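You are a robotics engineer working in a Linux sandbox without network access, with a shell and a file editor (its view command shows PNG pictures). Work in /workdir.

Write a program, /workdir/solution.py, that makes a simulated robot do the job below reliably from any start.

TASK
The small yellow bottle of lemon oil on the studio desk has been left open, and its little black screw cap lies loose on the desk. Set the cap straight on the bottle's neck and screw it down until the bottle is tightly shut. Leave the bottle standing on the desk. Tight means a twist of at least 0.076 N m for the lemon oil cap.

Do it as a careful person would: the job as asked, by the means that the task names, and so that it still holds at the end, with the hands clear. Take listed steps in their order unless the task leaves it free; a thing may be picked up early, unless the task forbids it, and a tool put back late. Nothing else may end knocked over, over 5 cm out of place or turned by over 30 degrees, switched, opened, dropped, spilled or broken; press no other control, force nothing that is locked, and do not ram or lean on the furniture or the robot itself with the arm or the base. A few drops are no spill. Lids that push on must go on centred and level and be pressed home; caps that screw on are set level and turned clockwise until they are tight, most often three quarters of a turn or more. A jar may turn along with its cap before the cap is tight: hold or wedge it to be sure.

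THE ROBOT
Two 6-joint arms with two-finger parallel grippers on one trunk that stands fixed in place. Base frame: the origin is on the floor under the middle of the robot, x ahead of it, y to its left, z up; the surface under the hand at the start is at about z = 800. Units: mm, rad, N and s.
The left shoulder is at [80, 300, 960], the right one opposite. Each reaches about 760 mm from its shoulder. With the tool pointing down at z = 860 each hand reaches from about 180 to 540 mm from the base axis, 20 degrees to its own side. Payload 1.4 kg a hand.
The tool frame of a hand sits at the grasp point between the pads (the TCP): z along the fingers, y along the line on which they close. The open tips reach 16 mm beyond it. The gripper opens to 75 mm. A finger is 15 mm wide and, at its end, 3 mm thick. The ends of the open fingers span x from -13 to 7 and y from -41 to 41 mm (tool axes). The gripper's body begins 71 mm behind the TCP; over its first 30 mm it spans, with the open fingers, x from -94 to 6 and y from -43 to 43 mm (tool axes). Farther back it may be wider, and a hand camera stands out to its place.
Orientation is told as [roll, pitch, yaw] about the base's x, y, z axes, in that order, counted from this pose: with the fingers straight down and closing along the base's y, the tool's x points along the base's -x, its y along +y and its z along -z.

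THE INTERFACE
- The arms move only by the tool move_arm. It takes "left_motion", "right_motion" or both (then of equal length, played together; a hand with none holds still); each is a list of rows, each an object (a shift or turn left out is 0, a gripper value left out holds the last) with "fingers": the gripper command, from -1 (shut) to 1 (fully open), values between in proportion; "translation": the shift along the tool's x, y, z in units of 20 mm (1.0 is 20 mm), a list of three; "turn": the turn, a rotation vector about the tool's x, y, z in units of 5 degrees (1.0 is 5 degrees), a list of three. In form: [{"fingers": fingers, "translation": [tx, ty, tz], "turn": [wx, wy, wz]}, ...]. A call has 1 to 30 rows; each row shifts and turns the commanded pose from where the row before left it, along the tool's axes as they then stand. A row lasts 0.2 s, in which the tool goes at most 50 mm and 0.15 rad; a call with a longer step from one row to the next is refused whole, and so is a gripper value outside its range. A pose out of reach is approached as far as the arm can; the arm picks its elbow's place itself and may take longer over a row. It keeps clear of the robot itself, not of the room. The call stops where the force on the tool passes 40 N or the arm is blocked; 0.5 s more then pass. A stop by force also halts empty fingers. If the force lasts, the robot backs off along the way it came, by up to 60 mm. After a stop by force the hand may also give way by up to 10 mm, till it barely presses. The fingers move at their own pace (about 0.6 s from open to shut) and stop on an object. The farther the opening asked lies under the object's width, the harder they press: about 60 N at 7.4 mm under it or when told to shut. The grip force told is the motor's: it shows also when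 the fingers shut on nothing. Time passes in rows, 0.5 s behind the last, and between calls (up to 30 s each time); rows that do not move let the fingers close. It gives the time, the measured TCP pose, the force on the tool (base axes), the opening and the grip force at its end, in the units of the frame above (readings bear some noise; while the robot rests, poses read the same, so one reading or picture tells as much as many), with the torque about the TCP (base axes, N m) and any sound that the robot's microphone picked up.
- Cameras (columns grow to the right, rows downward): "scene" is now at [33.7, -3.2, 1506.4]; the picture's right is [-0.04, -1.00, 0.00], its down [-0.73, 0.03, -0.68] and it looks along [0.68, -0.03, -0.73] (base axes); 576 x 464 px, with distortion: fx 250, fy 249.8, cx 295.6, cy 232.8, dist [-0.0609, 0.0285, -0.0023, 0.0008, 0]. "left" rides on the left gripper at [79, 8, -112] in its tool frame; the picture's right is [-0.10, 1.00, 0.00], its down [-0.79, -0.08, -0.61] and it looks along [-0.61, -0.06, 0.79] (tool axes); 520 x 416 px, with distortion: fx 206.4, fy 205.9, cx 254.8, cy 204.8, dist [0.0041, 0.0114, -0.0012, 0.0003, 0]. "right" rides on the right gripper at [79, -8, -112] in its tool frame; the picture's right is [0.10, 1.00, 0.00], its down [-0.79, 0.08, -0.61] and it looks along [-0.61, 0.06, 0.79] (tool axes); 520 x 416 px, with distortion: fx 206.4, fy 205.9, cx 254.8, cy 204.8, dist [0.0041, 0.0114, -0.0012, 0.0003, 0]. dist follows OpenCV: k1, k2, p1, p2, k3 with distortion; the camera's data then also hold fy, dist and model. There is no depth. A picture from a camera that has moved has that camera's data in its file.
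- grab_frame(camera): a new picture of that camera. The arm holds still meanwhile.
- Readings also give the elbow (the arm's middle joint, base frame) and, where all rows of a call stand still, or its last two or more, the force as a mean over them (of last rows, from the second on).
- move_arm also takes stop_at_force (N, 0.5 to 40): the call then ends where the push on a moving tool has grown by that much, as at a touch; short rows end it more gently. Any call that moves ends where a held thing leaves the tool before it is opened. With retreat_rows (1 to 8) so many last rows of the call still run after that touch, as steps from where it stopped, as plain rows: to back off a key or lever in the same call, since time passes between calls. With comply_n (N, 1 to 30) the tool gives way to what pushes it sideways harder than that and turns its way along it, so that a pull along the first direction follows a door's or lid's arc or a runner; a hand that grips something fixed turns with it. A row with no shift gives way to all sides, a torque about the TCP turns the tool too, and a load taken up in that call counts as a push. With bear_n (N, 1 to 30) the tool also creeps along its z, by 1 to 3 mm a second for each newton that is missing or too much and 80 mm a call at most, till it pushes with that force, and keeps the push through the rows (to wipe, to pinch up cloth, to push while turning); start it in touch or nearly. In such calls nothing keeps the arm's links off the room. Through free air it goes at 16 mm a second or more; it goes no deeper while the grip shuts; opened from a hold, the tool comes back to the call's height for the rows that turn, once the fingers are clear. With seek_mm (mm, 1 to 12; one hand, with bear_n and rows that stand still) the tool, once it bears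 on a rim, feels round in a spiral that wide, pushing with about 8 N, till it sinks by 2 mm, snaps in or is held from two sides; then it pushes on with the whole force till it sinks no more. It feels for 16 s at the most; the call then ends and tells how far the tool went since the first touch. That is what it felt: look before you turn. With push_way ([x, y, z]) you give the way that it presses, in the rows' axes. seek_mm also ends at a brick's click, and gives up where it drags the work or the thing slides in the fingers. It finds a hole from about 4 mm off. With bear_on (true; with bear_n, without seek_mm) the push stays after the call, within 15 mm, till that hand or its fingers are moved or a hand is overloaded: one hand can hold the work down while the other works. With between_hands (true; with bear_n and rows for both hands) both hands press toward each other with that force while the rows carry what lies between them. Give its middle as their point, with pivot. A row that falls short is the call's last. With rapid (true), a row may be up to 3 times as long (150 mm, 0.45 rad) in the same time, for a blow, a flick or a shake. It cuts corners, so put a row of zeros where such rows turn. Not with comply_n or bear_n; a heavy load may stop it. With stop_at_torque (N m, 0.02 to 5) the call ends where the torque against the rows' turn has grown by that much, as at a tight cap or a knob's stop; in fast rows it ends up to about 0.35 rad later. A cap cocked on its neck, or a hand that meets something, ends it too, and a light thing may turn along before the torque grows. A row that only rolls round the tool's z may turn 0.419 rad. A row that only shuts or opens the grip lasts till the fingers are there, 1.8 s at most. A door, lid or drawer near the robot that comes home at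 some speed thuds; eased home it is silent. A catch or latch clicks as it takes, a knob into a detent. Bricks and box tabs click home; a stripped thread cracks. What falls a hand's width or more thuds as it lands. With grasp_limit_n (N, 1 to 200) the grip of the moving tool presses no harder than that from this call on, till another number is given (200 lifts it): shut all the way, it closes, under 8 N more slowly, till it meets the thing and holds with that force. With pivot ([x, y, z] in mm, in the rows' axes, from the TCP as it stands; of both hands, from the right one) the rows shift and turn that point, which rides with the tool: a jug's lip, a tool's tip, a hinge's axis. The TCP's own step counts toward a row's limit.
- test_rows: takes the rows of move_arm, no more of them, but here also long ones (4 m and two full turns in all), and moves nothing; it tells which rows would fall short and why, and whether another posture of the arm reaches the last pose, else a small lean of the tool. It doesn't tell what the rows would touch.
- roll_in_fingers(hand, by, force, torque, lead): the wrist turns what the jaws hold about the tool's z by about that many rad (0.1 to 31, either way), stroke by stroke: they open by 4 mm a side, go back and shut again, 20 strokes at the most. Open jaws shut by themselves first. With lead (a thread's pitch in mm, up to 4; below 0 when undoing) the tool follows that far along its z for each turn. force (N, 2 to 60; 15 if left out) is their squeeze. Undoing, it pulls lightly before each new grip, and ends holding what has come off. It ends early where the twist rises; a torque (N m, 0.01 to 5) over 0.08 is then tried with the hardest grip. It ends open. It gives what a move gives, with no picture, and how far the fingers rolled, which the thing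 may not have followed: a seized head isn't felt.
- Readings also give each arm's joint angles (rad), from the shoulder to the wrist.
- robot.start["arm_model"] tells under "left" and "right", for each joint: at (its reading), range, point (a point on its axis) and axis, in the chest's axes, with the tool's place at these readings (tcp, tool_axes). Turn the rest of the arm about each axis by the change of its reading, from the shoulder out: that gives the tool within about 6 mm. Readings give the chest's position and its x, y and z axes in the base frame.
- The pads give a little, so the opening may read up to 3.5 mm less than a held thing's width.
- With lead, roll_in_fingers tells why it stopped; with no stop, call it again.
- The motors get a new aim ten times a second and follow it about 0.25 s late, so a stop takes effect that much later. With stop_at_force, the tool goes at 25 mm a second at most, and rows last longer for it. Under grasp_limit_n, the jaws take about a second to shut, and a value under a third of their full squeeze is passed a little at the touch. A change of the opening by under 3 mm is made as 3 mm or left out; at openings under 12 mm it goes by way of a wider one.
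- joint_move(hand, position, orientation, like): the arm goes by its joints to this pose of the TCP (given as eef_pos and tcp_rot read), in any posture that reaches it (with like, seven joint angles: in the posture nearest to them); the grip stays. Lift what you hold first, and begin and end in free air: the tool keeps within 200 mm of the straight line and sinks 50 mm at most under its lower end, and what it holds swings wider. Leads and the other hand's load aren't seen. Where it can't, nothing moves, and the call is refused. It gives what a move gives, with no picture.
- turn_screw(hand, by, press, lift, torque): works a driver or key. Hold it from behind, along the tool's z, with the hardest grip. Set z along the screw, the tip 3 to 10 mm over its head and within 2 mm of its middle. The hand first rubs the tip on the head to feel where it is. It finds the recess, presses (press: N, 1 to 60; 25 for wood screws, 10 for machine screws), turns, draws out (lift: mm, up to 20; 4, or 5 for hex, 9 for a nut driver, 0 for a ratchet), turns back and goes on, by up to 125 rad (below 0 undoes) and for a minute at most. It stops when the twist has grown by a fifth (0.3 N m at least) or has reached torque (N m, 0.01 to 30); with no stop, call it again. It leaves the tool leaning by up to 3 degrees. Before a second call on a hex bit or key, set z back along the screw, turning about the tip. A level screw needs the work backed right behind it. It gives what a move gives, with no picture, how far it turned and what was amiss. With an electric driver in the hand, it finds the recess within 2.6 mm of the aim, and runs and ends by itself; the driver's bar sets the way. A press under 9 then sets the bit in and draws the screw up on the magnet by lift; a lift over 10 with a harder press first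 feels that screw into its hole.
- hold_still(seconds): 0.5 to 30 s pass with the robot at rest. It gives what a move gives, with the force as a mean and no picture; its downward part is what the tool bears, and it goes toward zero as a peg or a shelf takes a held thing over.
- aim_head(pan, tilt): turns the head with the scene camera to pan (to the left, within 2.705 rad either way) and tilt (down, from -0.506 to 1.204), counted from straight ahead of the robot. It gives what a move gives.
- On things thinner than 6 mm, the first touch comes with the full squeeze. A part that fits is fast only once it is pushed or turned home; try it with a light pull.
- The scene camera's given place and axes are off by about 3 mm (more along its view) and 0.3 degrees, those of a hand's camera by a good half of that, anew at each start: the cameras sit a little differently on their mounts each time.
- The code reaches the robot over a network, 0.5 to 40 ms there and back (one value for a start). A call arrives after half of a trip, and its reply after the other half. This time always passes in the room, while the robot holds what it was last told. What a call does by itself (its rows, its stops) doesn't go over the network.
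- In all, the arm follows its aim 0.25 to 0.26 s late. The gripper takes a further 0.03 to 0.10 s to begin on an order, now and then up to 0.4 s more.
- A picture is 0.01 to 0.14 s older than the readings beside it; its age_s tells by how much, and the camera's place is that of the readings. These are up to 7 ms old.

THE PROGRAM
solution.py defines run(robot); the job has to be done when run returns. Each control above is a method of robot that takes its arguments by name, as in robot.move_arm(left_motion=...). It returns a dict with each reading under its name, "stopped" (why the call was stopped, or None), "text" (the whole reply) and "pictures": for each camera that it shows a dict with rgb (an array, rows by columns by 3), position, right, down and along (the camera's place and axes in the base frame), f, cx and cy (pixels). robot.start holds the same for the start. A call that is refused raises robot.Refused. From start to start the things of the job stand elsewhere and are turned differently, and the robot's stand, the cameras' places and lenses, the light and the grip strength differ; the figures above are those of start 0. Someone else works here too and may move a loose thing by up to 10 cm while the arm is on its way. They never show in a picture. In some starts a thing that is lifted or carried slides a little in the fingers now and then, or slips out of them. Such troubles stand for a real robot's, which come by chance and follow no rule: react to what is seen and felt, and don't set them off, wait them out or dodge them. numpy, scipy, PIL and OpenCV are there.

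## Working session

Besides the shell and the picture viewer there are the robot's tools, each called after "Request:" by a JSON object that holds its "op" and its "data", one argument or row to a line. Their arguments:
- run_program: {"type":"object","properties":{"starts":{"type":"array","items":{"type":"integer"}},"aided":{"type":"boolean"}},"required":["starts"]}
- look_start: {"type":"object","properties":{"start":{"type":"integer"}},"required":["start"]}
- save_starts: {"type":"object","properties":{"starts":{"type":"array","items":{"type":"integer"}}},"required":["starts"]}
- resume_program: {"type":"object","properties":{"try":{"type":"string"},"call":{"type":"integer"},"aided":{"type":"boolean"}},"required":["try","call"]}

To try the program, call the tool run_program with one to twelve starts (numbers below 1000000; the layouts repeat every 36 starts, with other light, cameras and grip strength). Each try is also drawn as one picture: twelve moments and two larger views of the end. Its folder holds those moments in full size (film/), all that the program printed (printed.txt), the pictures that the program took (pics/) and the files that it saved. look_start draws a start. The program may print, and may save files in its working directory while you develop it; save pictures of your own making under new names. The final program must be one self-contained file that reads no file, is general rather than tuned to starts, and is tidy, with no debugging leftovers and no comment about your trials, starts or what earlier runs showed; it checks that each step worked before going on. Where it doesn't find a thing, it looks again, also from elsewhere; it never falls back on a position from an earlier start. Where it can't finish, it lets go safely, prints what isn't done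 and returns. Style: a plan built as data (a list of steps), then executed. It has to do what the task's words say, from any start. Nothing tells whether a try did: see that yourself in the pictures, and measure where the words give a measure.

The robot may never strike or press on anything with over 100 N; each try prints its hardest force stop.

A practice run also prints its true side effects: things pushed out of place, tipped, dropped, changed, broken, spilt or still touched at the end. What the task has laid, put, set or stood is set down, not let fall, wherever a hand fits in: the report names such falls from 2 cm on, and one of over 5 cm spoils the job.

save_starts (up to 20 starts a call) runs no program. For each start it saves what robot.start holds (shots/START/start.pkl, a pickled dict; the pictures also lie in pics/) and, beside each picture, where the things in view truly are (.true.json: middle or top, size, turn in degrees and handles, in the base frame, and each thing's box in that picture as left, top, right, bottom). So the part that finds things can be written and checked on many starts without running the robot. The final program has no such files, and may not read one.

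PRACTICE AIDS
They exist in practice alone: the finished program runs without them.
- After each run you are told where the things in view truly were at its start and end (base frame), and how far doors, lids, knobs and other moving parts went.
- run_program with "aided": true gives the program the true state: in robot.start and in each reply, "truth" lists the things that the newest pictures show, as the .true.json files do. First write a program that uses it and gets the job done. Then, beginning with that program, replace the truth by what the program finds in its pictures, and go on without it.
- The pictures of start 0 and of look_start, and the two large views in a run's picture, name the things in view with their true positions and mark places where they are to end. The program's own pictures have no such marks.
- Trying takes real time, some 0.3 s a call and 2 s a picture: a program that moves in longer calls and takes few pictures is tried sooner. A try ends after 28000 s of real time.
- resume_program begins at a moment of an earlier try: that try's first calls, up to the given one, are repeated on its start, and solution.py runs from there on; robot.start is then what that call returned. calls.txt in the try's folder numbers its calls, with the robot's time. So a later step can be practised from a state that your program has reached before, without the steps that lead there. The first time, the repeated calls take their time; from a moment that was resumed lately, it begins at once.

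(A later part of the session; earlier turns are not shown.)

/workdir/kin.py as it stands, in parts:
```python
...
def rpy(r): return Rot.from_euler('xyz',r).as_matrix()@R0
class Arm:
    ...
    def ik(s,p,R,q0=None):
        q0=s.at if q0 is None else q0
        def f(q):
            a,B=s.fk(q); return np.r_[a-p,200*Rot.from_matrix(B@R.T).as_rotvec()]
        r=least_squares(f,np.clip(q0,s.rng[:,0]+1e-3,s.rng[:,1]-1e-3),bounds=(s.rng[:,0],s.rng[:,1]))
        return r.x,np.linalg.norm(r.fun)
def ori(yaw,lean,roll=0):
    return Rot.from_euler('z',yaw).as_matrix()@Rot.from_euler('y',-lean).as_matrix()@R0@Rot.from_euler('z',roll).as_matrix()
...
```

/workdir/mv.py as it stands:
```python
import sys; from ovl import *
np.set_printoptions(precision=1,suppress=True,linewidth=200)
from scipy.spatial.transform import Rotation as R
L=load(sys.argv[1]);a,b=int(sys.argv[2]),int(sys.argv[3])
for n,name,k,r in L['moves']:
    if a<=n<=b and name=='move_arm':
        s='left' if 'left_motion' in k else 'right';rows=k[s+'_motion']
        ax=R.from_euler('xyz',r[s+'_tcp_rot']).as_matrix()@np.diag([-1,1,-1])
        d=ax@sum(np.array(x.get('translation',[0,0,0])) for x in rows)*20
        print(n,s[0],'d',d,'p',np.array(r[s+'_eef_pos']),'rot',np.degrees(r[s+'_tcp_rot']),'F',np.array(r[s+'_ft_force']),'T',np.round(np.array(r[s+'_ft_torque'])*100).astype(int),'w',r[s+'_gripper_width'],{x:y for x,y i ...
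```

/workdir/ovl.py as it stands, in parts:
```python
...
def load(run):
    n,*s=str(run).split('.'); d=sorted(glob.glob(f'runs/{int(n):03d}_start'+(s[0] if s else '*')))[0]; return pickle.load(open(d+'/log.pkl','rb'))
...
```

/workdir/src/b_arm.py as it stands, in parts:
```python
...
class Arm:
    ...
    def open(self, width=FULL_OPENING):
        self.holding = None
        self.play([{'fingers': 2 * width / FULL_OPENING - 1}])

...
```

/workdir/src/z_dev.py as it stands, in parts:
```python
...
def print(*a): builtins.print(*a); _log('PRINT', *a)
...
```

```bash
cd /workdir; grep -E "==|grip|lift|lower|PRINT|!" runs/028_start4/log.txt | head -24 | cut -c1-210; echo;  grep -E "==|grip|lift|lower|PRINT|!" runs/028_start18/log.txt | head -22 | cut -c1-210; for s in 0 12 21 30; do echo $s; grep -E "grip|lift|lower|!" runs/028_start$s/log.txt | head -8 | cut -c1-210; done
```

```text
== let go @ 0
== look over the desk @ 2
== move the bottle out of the way @ 10
  grip @32-33 right [511.1  13.  841.7] w42.6 lev[0. 0.]
  lift @33-39 [511.1  13.1 852.8] F[ 2.7  2.7 -3.2]
  lower @45-56 [346.6  -0.2 840.6] F[-0.8 -1.   2. ]
== stand the cap within upright reach @ 63
  grip @84-85 left [432.3  46.7 824.4] w21.0 lev[-2.7  3.3]
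  lift @85-90 [431.6  46.7 832.8] F[ 7.9 -5.3 -1.2]
  lower @92-106 [373.9  83.5 825.1] F[1.2 0.3 1.2]
== pick the cap up @ 113
  grip @139-140 left [374.6  82.9 831.1] w21.0 lev[-2.8  3.1]
== bring the hand above the bottle @ 140
   ! left hand out of reach, approached as far as the arm can: row 5 (row 5: joint 4 at its end (1 is at the shoulder); short by 8.0 mm and 0.105 rad)
PRINT Could not bring the hand above the bottle: the left arm fell short of its way.
== let go @ 142
== look over the desk @ 143
== put the cap down again @ 148
   ! left hand out of reach, approached as far as the arm can: row 10 (row 10: joint 4 at its end (1 is at the shoulder); short by 8.0 mm and 0.017 rad)
   ! left hand out of reach, approached as far as the arm can: row 1 (row 1: joint 4 at its end (1 is at the shoulder); short by 8.0 mm and 0.017 rad)
   ! left hand out of reach, approached as far as the arm can: row 1 (row 1: joint 4 at its end (1 is at the shoulder); short by 6.0 mm and 0.017 rad)
  lower @155-175 [411.9 103.2 829.7] F[ 7.3 -3.6  1.4]
== pick the cap up @ 181
   ! left hand out of reach, approached as far as the arm can: row 4 (row 4: joint 4 at its end (1 is at the shoulder); short by 8.0 mm and 0.0 rad)

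== let go @ 0
== look over the desk @ 2
== stand the cap within upright reach @ 10
PRINT Could not stand the cap within upright reach: the left arm does not get to its place.
== let go @ 42
== look over the desk @ 44
== stand the cap within upright reach @ 49
  grip @78-79 left [484.3 -27.5 833. ] w20.7 lev[0. 0.]
  lift @79-83 [484.1 -25.9 842.5] F[-2.9  2.5 -2.5]
  lower @87-99 [389.7  60.2 831.4] F[-1.1  1.   1. ]
== stand the bottle within upright reach @ 106
  grip @127-128 right [ 426.3 -175.3  842.6] w42.9 lev[0. 0.]
  lift @128-133 [ 424.5 -175.6  852.2] F[-1.  -0.3 -2.3]
  lower @138-151 [354.7   6.2 858.9] F[-0.5 -0.3  1.2]
== pick the cap up @ 158
  grip @186-187 left [388.8  62.4 822.8] w21.1 lev[ 1.9 -4.6]
== bring the hand above the bottle @ 187
== set the cap on the neck @ 196
  lift @294-296 [354.5 -18.5 934.4] F[-4.   1.8 -1.7]
== start the thread @ 364
  grip @379-380 left [353.8 -17.3 914.6] w20.7 lev[ 2.4 -4.7]
== tighten the cap @ 406
0
  grip @30-31 left [531.7 -16.1 826. ] w21.1 lev[0. 0.]
  lift @31-36 [531.2 -15.8 834.2] F[-2.   1.9 -1. ]
  lower @41-51 [424.7 121.1 825.6] F[-0.6  0.3  2.4]
  grip @71-72 right [ 456.7 -210.4  840.5] w42.1 lev[0. 0.]
  lift @72-78 [ 456.  -210.6  853.6] F[ 0.3 -1.1 -3.9]
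  lower @85-93 [395.2  53.8 843.2] F[ 0.2 -1.4  2. ]
  grip @124-125 left [427.1 121.9 826.7] w21.1 lev[1.1 0.8]
  grip @202-203 left [388.9  38.8 907.3] w20.7 lev[1.8 0.3]
12
  grip @54-55 right [538.1 -97.3 849.8] w43.0 lev[0. 0.]
  lift @55-60 [537.4 -98.2 859.8] F[ 0.7  0.6 -2.8]
  lower @66-77 [370.4  24.9 851. ] F[-0.3  0.8  1.9]
  grip @106-107 left [432.1  93.2 825.7] w21.0 lev[-0.9 -0.4]
  grip @180-181 left [365.1   9.8 909.7] w20.6 lev[-0.6 -0.3]
21
  grip @30-31 right [574.9  72.2 833.7] w43.4 lev[0. 0.]
  lift @31-40 [573.9  72.  844. ] F[ 4.4  3.5 -1. ]
  lower @47-58 [375.9  31.1 832.3] F[-0.1  0.9  0.7]
  grip @81-82 left [481.1  87.6 818.5] w21.1 lev[0.1 2.9]
  lift @82-87 [480.4  87.7 828.5] F[ 3.4 -0.9 -0.6]
  lower @89-101 [442.2 109.4 820.2] F[-1.1 -0.5 -0.4]
  grip @135-136 left [443.5 107.7 822.4] w21.1 lev[0.1 3.2]
  grip @238-239 left [369.2  35.5 903.6] w20.9 lev[0.8 3. ]
30
  grip @44-45 left [528.9  34.9 825.5] w21.1 lev[0. 0.]
  lift @45-49 [529.6  34.7 837. ] F[ 6.9 -5.2 -0.3]
  lower @53-65 [418.2 123.9 822.8] F[-0.6  0.5  2.2]
  grip @86-87 right [611.9 -61.4 847.5] w42.0 lev[0. 0.]
  lift @87-96 [608.8 -62.4 856.7] F[ 8.1  3.7 -3.2]
  lower @103-114 [395.2  51.9 849.1] F[0.5 1.  1.6]
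  grip @145-146 left [419.9 125.2 823.4] w21.1 lev[ 0.2 -3.7]
  grip @249-250 left [386.7  35.3 913.8] w20.7 lev[ 0.4 -4. ]
```

```bash
cd /workdir; cat > k3.py <<'EOF'
from kin import *
s=pickle.load(open('shots/0/start.pkl','rb'));L=Arm(s,'left');L.rng[3]=[-3,3]
print('joint4 excess over its limit (deg) for an upright tool; rows: height,roll; cols reach')
D=(370,385,400,415,430);print(' '*10,D)
for z in (22,50,110,150):
  for roll in (0,23,45,60,80):
    print(f'{z:4d} {roll:4d} ',[round(np.degrees(L.ik(np.r_[60+d,300,800+z],ori(np.radians(roll),0))[0][3]-1.536),1) for d in D])
for roll in (98,110,120,125): print(roll,np.degrees(L.ik(np.r_[60+410,300,910],ori(np.radians(roll),0))[0]).round(0))
EOF
python k3.py | sed 's/np.float64//g'; python mv.py 28.18 12 42 | cut -c1-130 | tail -18; grep -E "pic" runs/028_start18/log.txt | sed -n 8,13p
```

```text
joint4 excess over its limit (deg) for an upright tool; rows: height,roll; cols reach
           (370, 385, 400, 415, 430)
  22    0  [(-36.2), (-33.9), (-31.4), (-28.6), (-25.4)]
  22   23  [(-36.7), (-34.4), (-31.9), (-29.2), (-26.1)]
  22   45  [(-37.8), (-35.7), (-33.4), (-30.8), (-27.9)]
  22   60  [(-39.0), (-36.9), (-34.7), (-32.3), (-29.6)]
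  22   80  [(-40.7), (-38.8), (-36.8), (-34.6), (-32.1)]
  50    0  [(-31.0), (-28.7), (-26.3), (-23.4), (-20.2)]
  50   23  [(-31.4), (-29.2), (-26.8), (-24.1), (-20.9)]
  50   45  [(-32.5), (-30.5), (-28.2), (-25.7), (-22.8)]
  50   60  [(-33.6), (-31.7), (-29.5), (-27.2), (-24.5)]
  50   80  [(-35.2), (-33.4), (-31.5), (-29.4), (-27.0)]
 110    0  [(-18.9), (-16.7), (-14.1), (-10.9), (-7.0)]
 110   23  [(-19.3), (-17.2), (-14.6), (-11.7), (-7.9)]
 110   45  [(-20.4), (-18.4), (-16.1), (-13.4), (-10.2)]
 110   60  [(-21.4), (-19.6), (-17.5), (-15.0), (-12.1)]
 110   80  [(-22.9), (-21.3), (-19.4), (-17.3), (-14.8)]
 150    0  [(-10.0), (-7.6), (-4.6), (-0.7), (5.3)]
 150   23  [(-10.5), (-8.2), (-5.3), (-1.6), (3.7)]
 150   45  [(-11.7), (-9.5), (-7.0), (-3.9), (0.3)]
 150   60  [(-12.7), (-10.8), (-8.5), (-5.8), (-2.2)]
 150   80  [(-14.2), (-12.6), (-10.6), (-8.3), (-5.5)]
98 [-6. 31. 81. 68. 90. 92.]
110 [ -6.  29.  84.  67.  90. 104.]
120 [ -6.  27.  86.  66.  90. 114.]
125 [ -6.  27.  87.  66.  90. 118.]
24 l d [ 2.4 -0.8  7.5] p [479.7 -27.3 857.5] rot [  0.  -23.1 -36.3] F [ 9.1 -6.7 -0.6] T [ 8  4 -2] w 48.0 
25 l d [ 0.8 -0.6  1.9] p [481.9 -27.2 860.6] rot [  0.  -23.7 -36.2] F [10.5 -8.9  0.3] T [11  6  8] w 48.0 
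26 l d [-1.4 -0.8 -1.2] p [480.6 -28.1 861.1] rot [  0.  -23.8 -36.3] F [ 5.6 -5.2  0.2] T [ 5  2 -2] w 48.0 
27 l d [-0.1  0.1 -1.7] p [480.6 -26.7 859.1] rot [  0.  -23.7 -36.4] F [-4.7  3.5 -1.8] T [ 4 -2  4] w 48.0 
28 l d [0. 0. 0.] p [480.2 -27.1 859.4] rot [  0.  -23.7 -36.4] F [-0.1 -0.4 -1.3] T [ 6 -1  2] w 48.0 
30 l d [  4.2   1.1 -27.8] p [485.7 -30.3 847.3] rot [  0.  -25.4 -36.5] F [-0.3 -0.1  1.7] T [7 2 3] w 48.0 
31 l d [ -2.5   5.1 -15.6] p [483.1 -24.4 827.2] rot [ -0.1 -23.1 -36.3] F [ 1.6 -2.4  0.1] T [7 6 3] w 48.0 
32 l d [ 0.6 -1.1  4.3] p [483.  -24.2 829.4] rot [ -0.1 -23.  -36.3] F [ 2.  -1.9  0.4] T [4 2 1] w 48.0 
33 l d [ 0.7 -1.3  2.1] p [484.4 -25.9 827.5] rot [  0.  -23.6 -36.7] F [-3.1  2.6  0.5] T [-9  8 -1] w 48.0 
34 l d [-0.7  0.4  4. ] p [484.5 -25.4 828.2] rot [  0.  -23.6 -36.4] F [ 1.3 -1.7 -0.8] T [-3 -7  0] w 48.0 
35 l d [-0.8 -0.1  3.3] p [484.1 -24.9 828.5] rot [  0.  -23.4 -36.4] F [ 4.5 -3.4 -1.4] T [-1 -4 -1] w 48.0 
36 l d [-0.3 -0.6  3. ] p [481.2 -23.7 829.2] rot [  0.  -22.6 -36.5] F [-1.   0.3 -1.3] T [-5 -6 -2] w 48.0 
37 l d [ 2.5 -1.8  2.3] p [482.6 -25.5 831.2] rot [  0.  -23.2 -36.6] F [-5.9  5.2 -1.4] T [-4 -3 -3] w 48.0 
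38 l d [1.1 0.  0.3] p [485.3 -25.7 833.2] rot [  0.  -24.  -36.2] F [ 2.  -1.9  0. ] T [0 1 1] w 48.0 
39 l d [-1.6  0.2 -1.7] p [484.7 -26.1 832.9] rot [ -0.1 -23.9 -36.2] F [ 4.2 -3.2 -0.8] T [0 0 0] w 48.0 
40 l d [-1.   0.6 -1.4] p [483.9 -25.1 832.6] rot [  0.1 -23.7 -36.3] F [ 8.  -7.4 -0.1] T [3 0 0] w 48.0 
41 l d [-0.2 -0.4 -1.1] p [481.8 -25.8 831.8] rot [  0.  -23.4 -36.4] F [-6.7  5.9 -0.5] T [-7 -6  0] w 48.0 
42 l d [ 1.9  0.3 -0.3] p [485.1 -26.4 836.1] rot [ -0.1 -24.  -36.2] F [-3.8  3.7 -0.3] T [-7  1 -2] w 48.0 
 pic7 @66 left b[420, -177, 852] t0 y-16 c[480, -10, 811] t0 y-90
 pic8 @106 scene b[420, -177, 852] t0 y-16 c[387, 75, 811] t0 y-90
 pic9 @113 right b[420, -177, 852] t0 y-16 c[387, 75, 811] t0 y-90
 pic10 @119 right b[420, -177, 852] t0 y-16 c[387, 75, 811] t0 y-90
 pic11 @158 scene b[354, -6, 852] t0 y13 c[387, 75, 811] t0 y-90
== pick the cap up @ 158
```

```bash
cd /workdir; python mv.py 28.4 113 143 | cut -c1-130; python - <<'EOF'
from ovl import *
from scipy.spatial.transform import Rotation as R
import kin
np.set_printoptions(precision=1,suppress=True)
for run in ('28.4','28.18'):
  L=load(run);P=None;out=[]
  for n,name,k,r in L['moves']:
    if name=='move_arm' and 'left_motion' in k and n<200:
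        p=np.array(r['left_eef_pos']);A=kin.rpy(r['left_tcp_rot'])
        if P is None: P,Rc=p,A
        else:
            for x in k['left_motion']:
                P=P+Rc@np.array(x.get('translation',[0,0,0.]))*20;Rc=Rc@R.from_rotvec(np.radians(np.array(x.get('turn',[0,0,0.]))*5)).as_matrix()
        if n%8==0 or (run=='28.4' and 136<n<143): print(run,n,'cmd-read',P-p,np.degrees(R.from_matrix(Rc@A.T).as_rotvec()))
EOF
```

```text
114 l d [0. 0. 0.] p [292.4 256.2 960.9] rot [ 2.7  2.7 -9.4] F [ 3.3 -1.5  0. ] T [-5 -2  5] w 47.9 
115 l d [-48.1 -97.2 -10.3] p [266.6 156.3 950. ] rot [  1.6   4.9 -35.5] F [-3.6  2.7 -2. ] T [ 0 -3  0] w 47.9 
116 l d [ 62.1 -47.9   1.5] p [330.2 106.  952.2] rot [  1.    3.5 -35.4] F [-3.3  1.6  0.6] T [7 1 5] w 47.9 
117 l d [ 44.8 -31.2 -15.1] p [375.1  73.7 938.7] rot [  1.    4.1 -35.7] F [-9.2  6.8 -3.5] T [-2 -6  8] w 47.9 
118 l d [0. 0. 0.] p [375.6  73.5 938.8] rot [  1.    4.  -35.6] F [-6.   4.7 -2.1] T [ 1 -8  6] w 47.9 
120 l d [0. 0. 0.] p [375.6  73.5 938.8] rot [  1.    4.  -35.6] F [-5.9  3.5 -1.5] T [ 2 -1  2] w 47.9 
122 l d [  0.6  11.2 -78.7] p [377.   84.7 862.5] rot [  0.9   3.5 -35.6] F [ 2.4 -3.   1.6] T [2 5 6] w 47.9 
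123 l d [-1.5  0.5 -2.3] p [375.7  85.2 858.4] rot [  0.9   4.2 -35.5] F [-2.1  1.9  1.4] T [ 4 -3  0] w 47.9 
124 l d [-0.1 -0.   1.8] p [375.5  85.2 858.6] rot [  0.9   4.2 -35.6] F [-1.9  1.4  0.2] T [ 0 -7 -2] w 47.9 
125 l d [ 0.1 -0.   1.6] p [375.2  85.3 858.7] rot [  0.9   4.3 -35.6] F [-1.   0.7 -0.3] T [ 2 -9 -3] w 47.9 
126 l d [ 0.4 -0.1  1.5] p [374.1  85.8 859.8] rot [  0.9   4.7 -35.6] F [-4.2  3.   0.1] T [ 4 -4  1] w 47.9 
127 l d [ 1.5 -0.6  0.4] p [374.6  85.7 859.7] rot [  0.8   4.6 -35.5] F [-4.   1.7 -0.6] T [ 2 -3  1] w 47.9 
128 l d [0. 0. 0.] p [374.7  85.7 859.8] rot [  0.8   4.6 -35.5] F [-2.8  2.7 -0.6] T [ 3 -2  0] w 47.9 
130 l d [  0.4  -3.3 -29.8] p [377.8  80.9 835.8] rot [  0.9   3.2 -35.7] F [ 1.  -0.3  2. ] T [ 8  7 -7] w 47.9 
131 l d [-3.3  1.8 -5.8] p [374.8  83.  829. ] rot [  0.8   3.9 -35.5] F [-3.   2.4  2.3] T [ 6  1 -3] w 47.9 
132 l d [-0.2 -0.3  1. ] p [373.2  84.  828.1] rot [  0.9   4.6 -35.3] F [-2.1  1.9  0.5] T [ 5 -6 -6] w 47.9 
133 l d [ 1.4 -1.3  1.9] p [373.8  82.8 828.6] rot [  0.9   4.5 -35.4] F [-3.1  3.4  0. ] T [-1 -2 -8] w 47.9 
134 l d [ 0.8 -0.1  1.4] p [374.8  82.  829.2] rot [  0.7   4.3 -35.3] F [ 1.  -0.5  0.2] T [ 2  1 -1] w 47.9 
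135 l d [-0.2  0.7  0.8] p [374.6  82.  829.1] rot [  0.8   4.3 -35.4] F [-1.7  0.8 -1. ] T [3 2 1] w 47.9 
136 l d [-0.   0.7  0.9] p [374.8  82.3 828. ] rot [  0.9   4.1 -35.5] F [ 2.6 -1.7  0.4] T [4 3 4] w 47.9 
137 l d [-0.2  0.4  2. ] p [374.4  82.6 827.9] rot [  0.8   4.2 -35.5] F [ 6.2 -4.8 -1.6] T [-4  2  2] w 47.9 
138 l d [0.2 0.1 2.1] p [373.9  84.  828.1] rot [  0.8   4.5 -35.4] F [-0.5  1.  -2.3] T [-5 -4  8] w 47.9 
139 l d [ 0.7 -1.3  1.9] p [374.1  83.  829.7] rot [  0.8   4.3 -35.5] F [ 3.8 -2.  -0.8] T [2 1 4] w 47.9 
140 l d [0. 0. 0.] p [374.6  82.9 831.1] rot [  0.8   4.  -35.7] F [ 4.3 -2.5 -0.4] T [ 3  1 -1] w 21.0 {'grasp_limit_n': 40}
141 l d [  0.5  -0.5 118.9] p [374.   84.2 947.8] rot [  0.9   4.4 -35. ] F [ 6.3 -4.7 -0.1] T [-1 -2 -3] w 21.0 
142 l d [-16.7 -71.1   3.5] p [370.1  59.7 955.9] rot [  2.1   2.4 -12.1] F [-8.3  7.3 -4.2] T [-3 -1 -6] w 21.0 
143 r d [0. 0. 0.] p [ 276.7 -249.6  944. ] rot [ 0.1  0.2 12.6] F [ 0.3  0.3 -0.3] T [ 1 -3 -5] w 75.0 
28.4 64 cmd-read [-0.  -0.4  0.2] [-0.2  0.2  0.2]
28.4 80 cmd-read [ 2.8 -1.4  6.8] [-0.8 -0.7  0.3]
28.4 88 cmd-read [-0.7 -0.8  2. ] [-0.1 -0.2  0.2]
28.4 96 cmd-read [-2.4  0.4 -3.6] [0.4 0.3 0.1]
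28.4 104 cmd-read [-15.    9.8  -9.5] [2.6 3.4 0.1]
28.4 120 cmd-read [ 0.3 -0.1 -3.2] [ 0.1  0.4 -0.2]
28.4 128 cmd-read [ 1.  -0.8  0.2] [-0.4 -0.1  0.2]
28.4 136 cmd-read [-0.8  0.9  2.2] [-0.2 -0.1 -0.2]
28.4 137 cmd-read [-0.6  1.   4.2] [-0.1 -0.2 -0.2]
28.4 138 cmd-read [ 0.1 -0.3  6.1] [-0.3 -0.5 -0.3]
28.4 139 cmd-read [ 0.5 -0.6  6.3] [-0.3 -0.7 -0.3]
28.4 140 cmd-read [ 0.  -0.5  4.9] [-0.2 -0.5 -0.1]
28.4 141 cmd-read [-0.4 -1.4  7.1] [-0.3 -0.8  0.3]
28.4 142 cmd-read [ -2.7 -54.2   1.6] [ 1.8 -1.9 45.4]
28.4 144 cmd-read [ -2.8 -54.2   1.5] [ 1.9 -1.9 45.4]
28.4 152 cmd-read [-28.5 -38.    3.8] [ 1.1 -0.2 43.7]
28.4 160 cmd-read [-29.9 -33.9   2.2] [ 1.8  0.5 43.9]
28.4 168 cmd-read [-37.3 -34.3 -28.6] [ 2.   2.6 44.2]
28.4 176 cmd-read [-23.  -26.4   7.8] [ 1.7 -1.5 44.1]
28.4 184 cmd-read [-27.8 -90.6   6.8] [ 1.2 -0.4 44. ]
28.4 192 cmd-read [ -1.9 -27.1  19.1] [ 1.7  2.  43.7]
28.18 16 cmd-read [-1.1 -1.2 -5.6] [0.3 0.6 0. ]
28.18 24 cmd-read [2.7 0.  9.3] [-0.9 -0.9  0. ]
28.18 32 cmd-read [ 1.   0.8 -2.9] [ 0.   0.  -0.2]
28.18 40 cmd-read [ 0.2 -0.9  5.7] [-0.2 -0.3 -0.1]
28.18 56 cmd-read [ 1.7  1.  -0.5] [ 0.2 -0.1 -0.1]
28.18 64 cmd-read [-0.2 -1.  -6.1] [0.7 0.2 0.2]
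28.18 72 cmd-read [-1.6  3.4  2.7] [ 0.4  0.2 -0.3]
28.18 80 cmd-read [ 1.4 -1.7  6. ] [-0.2 -0.5 -0.2]
28.18 88 cmd-read [1.  1.9 1. ] [-0.3 -0.5  0.2]
28.18 96 cmd-read [ -2.    4.7 -17.9] [ 1.   0.9 -0.2]
28.18 104 cmd-read [-0.1  2.8  0.6] [0.2 0.2 0.2]
28.18 160 cmd-read [ 1.5 -2.4  0.4] [ 0.5 -0.1 -0.9]
28.18 168 cmd-read [ 1.3 -1.1  5.1] [-0.5 -0.5 -0.2]
28.18 176 cmd-read [-1.8  1.3 -3.4] [0.6 0.4 0.2]
28.18 184 cmd-read [ 2.  -2.6  3.2] [-0.5 -0.5 -0.3]
28.18 192 cmd-read [-0.6 -1.5 -3.5] [ 0.4  0.8 -0.1]
```

```bash
cd /workdir; python mv.py 28.18 127 153 | cut -c1-130; grep -E "aim_cap|lift" runs/028_start18/log.txt | cut -c1-130 | sed -n 3,62p
```

```text
127 r d [ 0.3 -0.5  1.1] p [ 426.  -175.5  841.9] rot [  0.1 -49.9  18.3] F [ 1.5  0.  -1.7] T [ 1 -1  2] w 74.9 
128 r d [0. 0. 0.] p [ 426.3 -175.3  842.6] rot [  0.2 -50.   18.3] F [1.8 0.4 0.1] T [-1  3 -3] w 42.9 {'grasp_limit_n': 30}
129 r d [0.1 0.  4. ] p [ 423.4 -177.2  842.7] rot [  0.2 -49.2  18.2] F [ 4.   1.8 -3.9] T [ 10 -11 -10] w 42.9 
130 r d [1.5 1.  4. ] p [ 422.1 -177.6  843.8] rot [  0.2 -49.   18.2] F [ 0.4  1.5 -2.1] T [ 3 -5 -3] w 42.9 
131 r d [2.1 1.1 4. ] p [ 421.9 -177.6  845.5] rot [  0.3 -49.   18.1] F [ 4.4  1.6 -3.2] T [-14   5  -2] w 42.9 
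132 r d [2.2 1.1 4. ] p [ 422.8 -177.1  847.8] rot [  0.3 -49.3  18.2] F [-0.4  0.1 -4.6] T [ 0 -5  1] w 42.9 
133 r d [1.7 0.9 4. ] p [ 424.5 -175.6  852.2] rot [  0.2 -49.8  18.3] F [-1.  -0.3 -2.3] T [4 0 4] w 42.9 
134 r d [-18.   33.8  -0.1] p [ 412.9 -141.3  857.7] rot [ -0.3 -50.8  24.3] F [ 0.8 -0.5 -3.6] T [ 6 -8 -1] w 42.1 
135 r d [-22.8  33.7  -5.4] p [ 394.6 -106.5  857.7] rot [ -0.3 -50.8  30.7] F [-2.9 -1.1  1. ] T [-4 12 -6] w 42.1 
136 r d [-20.1  34.   -5.6] p [379.  -69.4 858.2] rot [ -1.  -51.2  36.6] F [-0.8 -2.1  0.3] T [-5  6  7] w 42.1 
137 r d [-20.3  31.8  -5.4] p [365.  -32.9 858.2] rot [ -0.2 -51.8  41.2] F [-3.4 -5.6  2.7] T [ 3 -5  9] w 42.1 
138 r d [-22.1  30.   -5.4] p [349.8  -0.1 858.8] rot [  0.2 -51.6  45.8] F [-0.3 -2.8  2.9] T [ 1 -3  7] w 42.1 
139 r d [ 0.  0. -4.] p [350.3   1.7 858.4] rot [  0.2 -52.   45.9] F [-2.  -2.8  7.5] T [-24  17   1] w 42.1 
140 r d [-0.2 -0.9 -4. ] p [351.3   3.7 858.2] rot [  0.3 -52.5  46. ] F [-2.9 -4.5  6.1] T [-1  0 -3] w 42.1 
141 r d [-0.7 -1.9 -4. ] p [352.3   4.8 858.1] rot [  0.4 -52.9  46. ] F [-2.4 -2.3  7.7] T [-14  21   1] w 42.1 
142 r d [-1.3 -2.4 -4. ] p [352.3   5.3 858.1] rot [  0.5 -53.   45.7] F [-0.4 -3.7  7.3] T [-12  18   1] w 42.1 
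143 r d [-1.2 -2.7 -4. ] p [352.6   4.9 857.9] rot [  0.6 -53.3  45.6] F [ 0.  -2.1  9. ] T [-13  22   1] w 42.1 
144 r d [-1.4 -2.5 -4. ] p [352.5   4.9 857.7] rot [  0.5 -53.3  45.7] F [-1.1 -0.8  8.9] T [-11  22   1] w 42.1 
145 r d [-1.4 -2.5 -4. ] p [353.9   4.6 857.5] rot [  0.6 -53.4  45.5] F [-1.1 -1.2 10.4] T [-11  24   2] w 42.1 
146 r d [-2.  -2.4 -4. ] p [352.9   5.6 857.1] rot [  0.5 -53.5  45.7] F [-1.9 -3.9 12.3] T [-13  28   9] w 42.1 
147 r d [-1.6 -2.9 -4. ] p [353.7   5.  857.3] rot [  0.5 -53.4  45.6] F [-2.1 -1.9 10.4] T [-12  15  -2] w 42.1 
148 r d [-1.9 -2.6 -4. ] p [354.    5.  857.1] rot [  0.4 -53.4  45.7] F [-3.  -2.2 10.8] T [-4 22  4] w 42.1 
149 r d [ 9.6 13.6 22. ] p [353.9   5.9 858.3] rot [  0.8 -53.5  45.4] F [-0.5 -1.3  8.3] T [-16  17   1] w 42.1 
150 r d [11.6 10.1 19.6] p [354.8   6.2 858.8] rot [  0.8 -53.7  45.3] F [-2.8 -2.7  2.7] T [ 5 -8  2] w 42.1 
151 r d [-1.3 -1.  -0. ] p [354.7   6.2 858.9] rot [  0.7 -53.7  45.4] F [-0.5 -0.3  1.2] T [ 3  7 -2] w 42.1 
152 r d [0. 0. 0.] p [352.6   4.5 856.3] rot [  0.6 -52.9  45.5] F [ 0.2 -0.5  3.8] T [ 9 -6  2] w 74.9 
153 r d [-19.4 -20.2  53.1] p [332.5 -19.6 896.6] rot [  0.7 -50.7  45.3] F [ 2.   1.8 -0.7] T [ 5 -3 -2] w 74.9 
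  aim_cap @196-198 p17 f26 way[-15.4  -2.2 -21. ] true[-15.7  -1.8 -20. ] cap[-2.1  0.  22.9] q1.0,0.9 fg0.0
  aim_cap @199-201 p18 f28 way[ -5.9  -0.  -17.4] true[ -5.3   0.6 -17. ] cap[-2.1 -0.3 23.3] q1.0,1.0 fg0.0
  aim_cap @202-204 p19 f30 way[ -1.   -0.2 -15.9] true[ -0.9   0.5 -15. ] cap[-2.3 -0.1 22.9] q1.0,1.0 fg0.0
  aim_cap @205-207 p20 f32 way[-0.5 -1.6 -8.3] true[ 0.  0. -8.] cap[-2.2 -0.3 22.9] q0.9,1.0 fg0.0
  aim_cap @208-210 p21 f34 way[-0.9 -0.2 -7.3] true[-0.9  0.5 -7. ] cap[-2.4 -0.3 23.1] q1.0,1.0 fg0.0
  aim_cap @211-213 p22 f36 way[-0.4  0.2 -4. ] true[-0.4  1.4 -3. ] cap[-2.1 -0.  22.8] q1.0,1.0 fg0.0
  aim_cap @214-216 p23 f38 way[ 0.5 -1.2  1.1] true[ 0.9 -0.5  2. ] cap[-2.1  0.2 22.8] q1.0,1.0 fg0.0
  aim_cap @217-219 p24 f40 way[ 0.5 -1.   1. ] true[ 0.9 -0.5  2. ] cap[-2.3  0.1 22.9] q1.0,1.0 fg0.0
  aim_cap @220-222 p25 f42 way[ 0.2  0.3 -0.9] true[0.5 0.9 0. ] cap[-2.4 -0.1 22.8] q1.0,0.9 fg0.0
  aim_cap @223-225 p26 f44 way[ 0.2  0.5 -0.8] true[0.5 0.9 0. ] cap[-2.  -0.1 22.7] q1.0,1.0 fg0.0
  aim_cap @226-228 p27 f46 way[ 0.3  1.  -0.9] true[0.1 2.2 0. ] cap[-1.6 -0.3 22.8] q1.0,1.0 fg0.0
  aim_cap @229-231 p28 f48 way[ 0.2  1.  -0.8] true[0.1 2.2 0. ] cap[-1.6 -0.4 22.8] q1.0,1.0 fg0.0
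  aim_cap @232-234 p29 f50 way[ 0.2  0.8 -0.6] true[0.1 2.2 0. ] cap[-1.8  0.  22.8] q1.0,1.0 fg0.0
  aim_cap @235-237 p30 f52 way[ 0.3  0.7 -0.7] true[0.1 2.2 0. ] cap[-1.9 -0.  22.8] q1.0,1.0 fg0.0
  aim_cap @238-240 p31 f54 way[ 1.  -1.   0.1] true[ 0.9 -0.5  1. ] cap[-2.  -0.  22.8] q1.0,1.0 fg0.0
  aim_cap @241-243 p32 f56 way[ 0.8 -0.9  0.1] true[ 0.9 -0.5  1. ] cap[-1.9 -0.1 22.7] q1.0,1.0 fg0.0
  aim_cap @244-246 p33 f58 way[ 0.4  0.3 -1.8] true[ 0.5  0.9 -1. ] cap[-2.  -0.  22.9] q1.0,0.9 fg0.0
  aim_cap @247-249 p34 f60 way[ 0.4  0.6 -1.2] true[0.5 0.9 0. ] cap[-2. -0. 23.] q1.0,0.9 fg0.0
  aim_cap @250-252 p35 f62 way[ 0.4  0.6 -1.2] true[0.5 0.9 0. ] cap[-2. -0. 23.] q1.0,1.0 fg0.0
  aim_cap @253-255 p36 f64 way[ 0.7 -0.2  0.3] true[0.5 0.9 1. ] cap[-2.1 -0.4 22.7] q1.0,1.0 fg0.0
  aim_cap @256-258 p37 f66 way[ 1.  -0.9  2. ] true[1.4 0.4 3. ] cap[-1.7 -0.1 22.7] q1.0,1.0 fg0.0
  aim_cap @259-261 p38 f68 way[ 0.9 -0.8  2. ] true[1.4 0.4 3. ] cap[-1.8 -0.1 22.7] q1.0,1.0 fg0.0
  aim_cap @262-264 p39 f70 way[ 0.2  1.  -0.5] true[-0.4  1.4  1. ] cap[-2.1 -0.3 22.6] q1.0,0.9 fg0.0
  aim_cap @265-267 p40 f72 way[ 0.1  0.9 -0.5] true[0.1 2.2 0. ] cap[-2.1 -0.2 22.6] q1.0,1.0 fg0.0
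  aim_cap @268-270 p41 f74 way[ 0.   0.8 -0.4] true[0.1 2.2 0. ] cap[-2.2 -0.3 22.7] q1.0,1.0 fg0.0
  aim_cap @271-273 p42 f76 way[ 0.1  0.5 -0.2] true[-0.4  1.4  1. ] cap[-1.9 -0.3 22.8] q1.0,1.0 fg0.0
  aim_cap @274-276 p43 f78 way[ 0.6 -0.6  0.5] true[0.5 0.9 2. ] cap[-1.6 -0.3 22.7] q1.0,1.0 fg0.0
  aim_cap @277-279 p44 f80 way[ 0.5 -0.7  0.4] true[0. 0. 2.] cap[-1.6 -0.3 22.6] q1.0,1.0 fg0.0
  aim_cap @280-282 p45 f82 way[ 0.4 -0.7  0.4] true[0. 0. 2.] cap[-1.6 -0.3 22.7] q1.0,1.0 fg0.0
  aim_cap @283-285 p46 f84 way[ 0.1 -0.6  0.5] true[0. 0. 2.] cap[-1.6 -0.3 22.7] q1.0,1.0 fg0.0
  aim_cap @286-288 p47 f86 way[ 0.  -0.5  0.5] true[0. 0. 2.] cap[-1.6 -0.2 22.7] q1.0,0.9 fg0.0
  aim_cap @289-291 p48 f88 way[-0.2 -0.1  0.6] true[-0.4  1.4  2. ] cap[-2.1 -0.2 22.9] q1.0,1.0 fg0.0
  aim_cap @292-294 p49 f90 way[-0.6  0.8  0.9] true[-0.4  1.4  2. ] cap[-2.1 -0.2 22.7] q1.0,1.0 fg0.0
  lift @294-296 [354.5 -18.5 934.4] F[-4.   1.8 -1.7]
  aim_cap @296-298 p50 f92 way[-0.5  1.6 -5. ] true[-0.8  2.7 -3. ] cap[-2.5 -0.3 23. ] q1.0,1.0 fg-0.9
  aim_cap @299-301 p51 f94 way[-0.5  0.8 -5.1] true[-0.4  1.4 -4. ] cap[-2.3 -0.5 23.1] q1.0,1.0 fg-0.9
  aim_cap @302-304 p52 f96 way[-0.4  0.6 -4.3] true[-0.4  1.4 -3. ] cap[-2.1 -0.2 23. ] q1.0,0.9 fg-0.9
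  aim_cap @305-307 p53 f98 way[ 0.4 -1.3  0.7] true[0. 0. 2.] cap[-2.2  0.2 22.6] q1.0,1.0 fg-0.9
  aim_cap @308-310 p54 f100 way[ 0.5 -1.3  0.4] true[0. 0. 2.] cap[-2.2  0.1 22.6] q1.0,1.0 fg-0.9
  aim_cap @311-313 p55 f102 way[-0.4  0.8 -2.1] true[-0.4  1.4  0. ] cap[-1.8 -0.1 22.8] q1.0,1.0 fg-0.9
  aim_cap @314-316 p56 f104 way[-0.6  0.9 -2. ] true[-1.3  1.8  0. ] cap[-1.8 -0.  22.7] q1.0,1.0 fg-0.9
  aim_cap @317-319 p57 f106 way[-0.7  0.9 -2. ] true[-1.3  1.8 -1. ] cap[-1.9 -0.1 22.8] q1.0,0.9 fg-0.9
  aim_cap @320-322 p58 f108 way[-0.7  0.7 -1.8] true[-1.3  1.8  0. ] cap[-2.  -0.1 22.8] q1.0,1.0 fg-0.9
  aim_cap @323-325 p59 f110 way[-0.2  0.1 -1.8] true[-0.9  0.5  0. ] cap[-2.   0.1 22.9] q1.0,1.0 fg-0.9
  aim_cap @326-328 p60 f112 way[ 0.3 -1.2  1.5] true[0. 0. 3.] cap[-2.  -0.4 22.7] q1.0,1.0 fg-0.9
  aim_cap @329-331 p61 f114 way[ 0.3 -1.4  1.4] true[-0.5 -0.9  3. ] cap[-1.9 -0.3 22.8] q1.0,0.9 fg-0.9
  aim_cap @332-334 p62 f116 way[-0.1 -0.4  0.3] true[-0.9  0.5  2. ] cap[-1.9 -0.3 22.6] q1.0,1.0 fg-0.9
  aim_cap @335-337 p63 f118 way[-0.3 -0.4  0.3] true[-0.9  0.5  2. ] cap[-1.9 -0.2 22.6] q1.0,1.0 fg-0.9
  aim_cap @338-340 p64 f120 way[-0.4 -0.1  0.3] true[-0.9  0.5  2. ] cap[-2.  -0.2 22.7] q1.0,1.0 fg-0.9
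  aim_cap @341-343 p65 f122 way[-0.5  0.4  0.3] true[-0.4  1.4  2. ] cap[-2.  -0.1 22.7] q1.0,1.0 fg-0.9
  aim_cap @344-346 p66 f124 way[-0.5  0.2  1.7] true[-0.4  1.4  3. ] cap[-2.2  0.1 22.7] q1.0,1.0 fg-0.9
  aim_cap @347-349 p67 f126 way[-0.3  0.3  2.8] true[-0.4  1.4  4. ] cap[-1.8 -0.3 22.5] q1.0,1.0 fg-0.9
  aim_cap @350-352 p68 f128 way[-0.3  0.3  2.7] true[-0.4  1.4  5. ] cap[-1.8 -0.2 22.5] q1.0,1.0 fg-0.9
  aim_cap @353-355 p69 f130 way[ 0.  -0.1  6.9] true[-0.9  0.5  9. ] cap[-1.8 -0.  22.6] q1.0,1.0 fg-0.9
  aim_cap @355-357 p70 f132 way[ 0.1 -0.2  6.8] true[-0.9  0.5  9. ] cap[-1.8 -0.  22.5] q1.0,1.0 fg-0.9
  aim_cap @358-360 p71 f134 way[-0.1 -0.2  9.9] true[-0.9  0.5 12. ] cap[-1.8 -0.3 22.3] q0.9,1.0 fg-0.9
  aim_cap @361-363 p72 f136 way[ 2.  -0.1 11.4] true[ 1.4  0.4 14. ] cap[-1.2 -0.4 21.9] q1.0,1.0 fg-0.9
  lift @433-438 [304.7  47.6 856.5] F[ 0.1  0.5 -4.3]
  lift @554-562 [318.3  48.6 854.9] F[ 0.1 -0.2 -3.9]
```

```bash
cd /workdir; ls; wc -l src/*.py; cat src/b_arm.py
```

```text
cal.py
calib.py
collect.py
e1.py
e10.py
e11.py
e12.py
e2.py
e3.py
e4.py
e5.py
e6.py
e7.py
e8.py
e9.py
early.pkl
ev.py
fr.py
fr2.py
g.py
k2.py
k3.py
kin.py
kp.py
last.sh
lib.py
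mk.sh
mont.py
mv.py
o2.py
o3.py
ov.py
ovl.py
pics
plan.py
pp.py
pr.py
rep.sh
room.py
runs
sh.py
shots
solution.py
src
src_v1
start0
stiff.py
t_free.py
t_scene.py
tab.py
vis.py
x1.py
z.py
  255 src/a_vision.py
  178 src/b_arm.py
  403 src/c_job.py
   67 src/z_dev.py
  903 total


# -------------------------------------------------------------------- arms

class Trouble(Exception):
    """A step did not have the effect that it should have."""


DOWNWARD = np.diag([-1.0, 1.0, -1.0])
FULL_OPENING = 75
JOINT_STIFFNESS = np.array([80, 80, 80, 80, 10, 10, 10])  # N m per rad


def facing(yaw, lean=0):
    """Tool axes: fingers down, leaning out toward yaw, with the camera on the other side."""
    return Rotation.from_euler('yz', [-lean, yaw], degrees=True).as_matrix() @ DOWNWARD


class Arm:
    """One soft arm. It is steered from its readings, levelled by what its camera sees."""

    def __init__(self, robot, side):
        self.robot, self.side, self.reading = robot, side, robot.start
        self.model = robot.start['arm_model'][side]
        self.base = np.append(np.add(self.model['point'][0], robot.start['chest position'])[:2], DESK)
        self.levelling = np.eye(3)
        self.holding = None

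    def read(self, name):
        return np.array(self.reading[f'{self.side}_{name}'], float)

    @property
    def position(self):
        return self.read('eef_pos')

    @property
    def read_axes(self):
        return Rotation.from_euler('xyz', self.read('tcp_rot')).as_matrix() @ DOWNWARD

    @property
    def axes(self):
        return self.levelling @ self.read_axes

    def reach(self, points):
        return level_distance(points, self.base)

    def bearing(self, point):
        x, y, _ = point - self.base
        return np.degrees(np.arctan2(y, x))

    def ahead(self, yaw, reach, height):
        return self.base + reach * heading(yaw) + height * UP

    def play(self, rows, **options):
        try:
            self.reading = self.robot.move_arm(**{f'{self.side}_motion': rows}, **options)
        except self.robot.Refused as refusal:
            raise Trouble(f'the {self.side} arm refused a move: {refusal}')
        if self.holding and not self.holds(self.holding):
            lost, self.holding = self.holding, None
            raise Trouble(f'the {lost.name} is not in the fingers')
        if self.reading['stopped']:
            raise Trouble(f'the {self.side} arm was stopped: {self.reading["stopped"]}')

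    def holds(self, shape):
        return 0.8 < self.read('gripper_width') / (2 * shape.radius) < 1.13

    def shift(self, offset, turn=np.zeros(3), pace=20, **options):
        """Shift the commanded pose in the base frame, and turn it about the tool's axes."""
        count = int(max(np.linalg.norm(offset) / pace, np.linalg.norm(turn) / 0.1)) + 1
        axes, rows = self.read_axes, []
        for _ in range(count):
            rows.append({'translation': list(offset @ axes / count / 20),
                         'turn': list(np.degrees(turn) / count / 5)})
            axes = axes @ Rotation.from_rotvec(turn / count).as_matrix()
        for first in range(0, count, 30):
            self.play(rows[first:first + 30], **options)

    def turn_to(self, axes):
        return Rotation.from_matrix(self.axes.T @ axes).as_rotvec()

    def move(self, position, axes, pace=20):
        self.shift(position - self.position, self.turn_to(axes), pace)
        if np.linalg.norm(position - self.position) > 30:
            raise Trouble(f'the {self.side} arm fell short of its way')

    def settle(self, position, axes, within=1.5, pace=20):
        """Move, then take out what friction and sag have left."""
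        self.move(position, axes, pace)
        added = np.zeros(3)
        for _ in range(12):
            miss = position - self.position
            if np.linalg.norm(miss) < within or np.linalg.norm(added) > 20:
                break
            self.shift(miss, self.turn_to(axes))
            added += miss
        if np.linalg.norm(position - self.position) > within + 3:
            raise Trouble(f'the {self.side} arm does not get to its place')

    def creep(self, rise, place, axes):
        """One small step up or down, along the vertical through this place."""
        self.shift((place - self.position) * [0.5, 0.5, 0] + rise * UP, self.turn_to(axes) / 2)

    def lift(self, height):
        place, axes = self.position, self.axes
        for _ in range(int(height / 4) + 12):
            self.creep(4, place, axes)
            if self.position[2] > place[2] + height:
                return
        raise Trouble(f'the {self.side} hand does not rise')

    def lower(self, expected):
        """Go down till the tool is borne. Above the expected height, friction may stall it for a while."""
        place, axes, heights = self.position, self.axes, []
        while self.position[2] > expected - 20:
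            heights.append(self.position[2])
            patience = 4 if heights[-1] < expected + 4 else 9
            if len(heights) > patience and heights[-1 - patience] - heights[-1] < 1.5:
                return self.relax()
            self.creep(-4, place, axes)
        raise Trouble(f'the {self.side} hand meets nothing on its way down')

    def compliance(self):
        """How far the joints give at the tool (m, rad) under a load on it (N, N m)."""
        turn, offset, joints = np.eye(3), np.zeros(3), []
        changes = self.read('joint angles') - self.model['at']
        for point, axis, change in zip(self.model['point'], self.model['axis'], changes):
            point, axis = turn @ point + offset, turn @ axis
            joints.append((point, axis))
            step = Rotation.from_rotvec(axis * change).as_matrix()
            turn, offset = step @ turn, point + step @ (offset - point)
        tcp = turn @ self.model['tcp'] + offset
        motions = np.array([[*np.cross(axis, tcp - point) / 1000, *axis] for point, axis in joints])
        return motions.T / JOINT_STIFFNESS @ motions

    def press(self, force, roll=0):
        """One step toward pressing straight down with this force, free of side loads, while rolling."""
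        push = self.read('ft_force') - force * UP @ self.levelling
        give = self.compliance() @ np.append(push, self.read('ft_torque') * [1, 1, 0]) / 2
        self.shift(1000 * give[:3], give[3:] @ self.read_axes + np.radians([0, 0, roll]))

    def relax(self):
        """Take the load off, so that the hand does not jump when it opens."""
        for _ in range(6):
            self.press(0)
            if np.linalg.norm(self.read('ft_force')) < 2.5:
                break

    def open(self, width=FULL_OPENING):
        self.holding = None
        self.play([{'fingers': 2 * width / FULL_OPENING - 1}])

    def grip(self, shape, force):
        self.play([{'fingers': -1}, {}, {}], grasp_limit_n=force)
        if not self.holds(shape):
            raise Trouble(f'the fingers missed the {shape.name}')
        self.holding = shape

    def look(self):
        self.play([{}])
        picture = self.robot.grab_frame(camera=self.side)['pictures'][self.side]
        view = View(picture, self.levelling, self.position)
        half = self.read('gripper_width') / 2
        fingers = [[(x, side * (half + y), z) for x, y, z in FINGER] for side in (-1, 1)]
        view.hidden = view.mask([self.position + np.array(corners) @ self.axes.T
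                                 for corners in fingers + [PALM]], 3)
        return view

    def level_by(self, bottle):
        """The standing bottle shows the true vertical. Gives its pose after the correction."""
        back = tipped(bottle.axis).T
        self.levelling = back @ self.levelling
        return Pose(self.position + back @ (bottle.foot - self.position), UP)


FINGER = [(5, 0, 14), (-5, 0, 14), (5, 3, 14), (-5, 3, 14), (6, 0, -70), (6, 26, -45), (6, 26, -70),
          (-60, 0, -30), (-85, 0, -45), (-85, 26, -45), (-85, 0, -70)]
PALM = [(x, y, z) for x in (-94, 8) for y in (-50, 50) for z in (-68, -100)]
```

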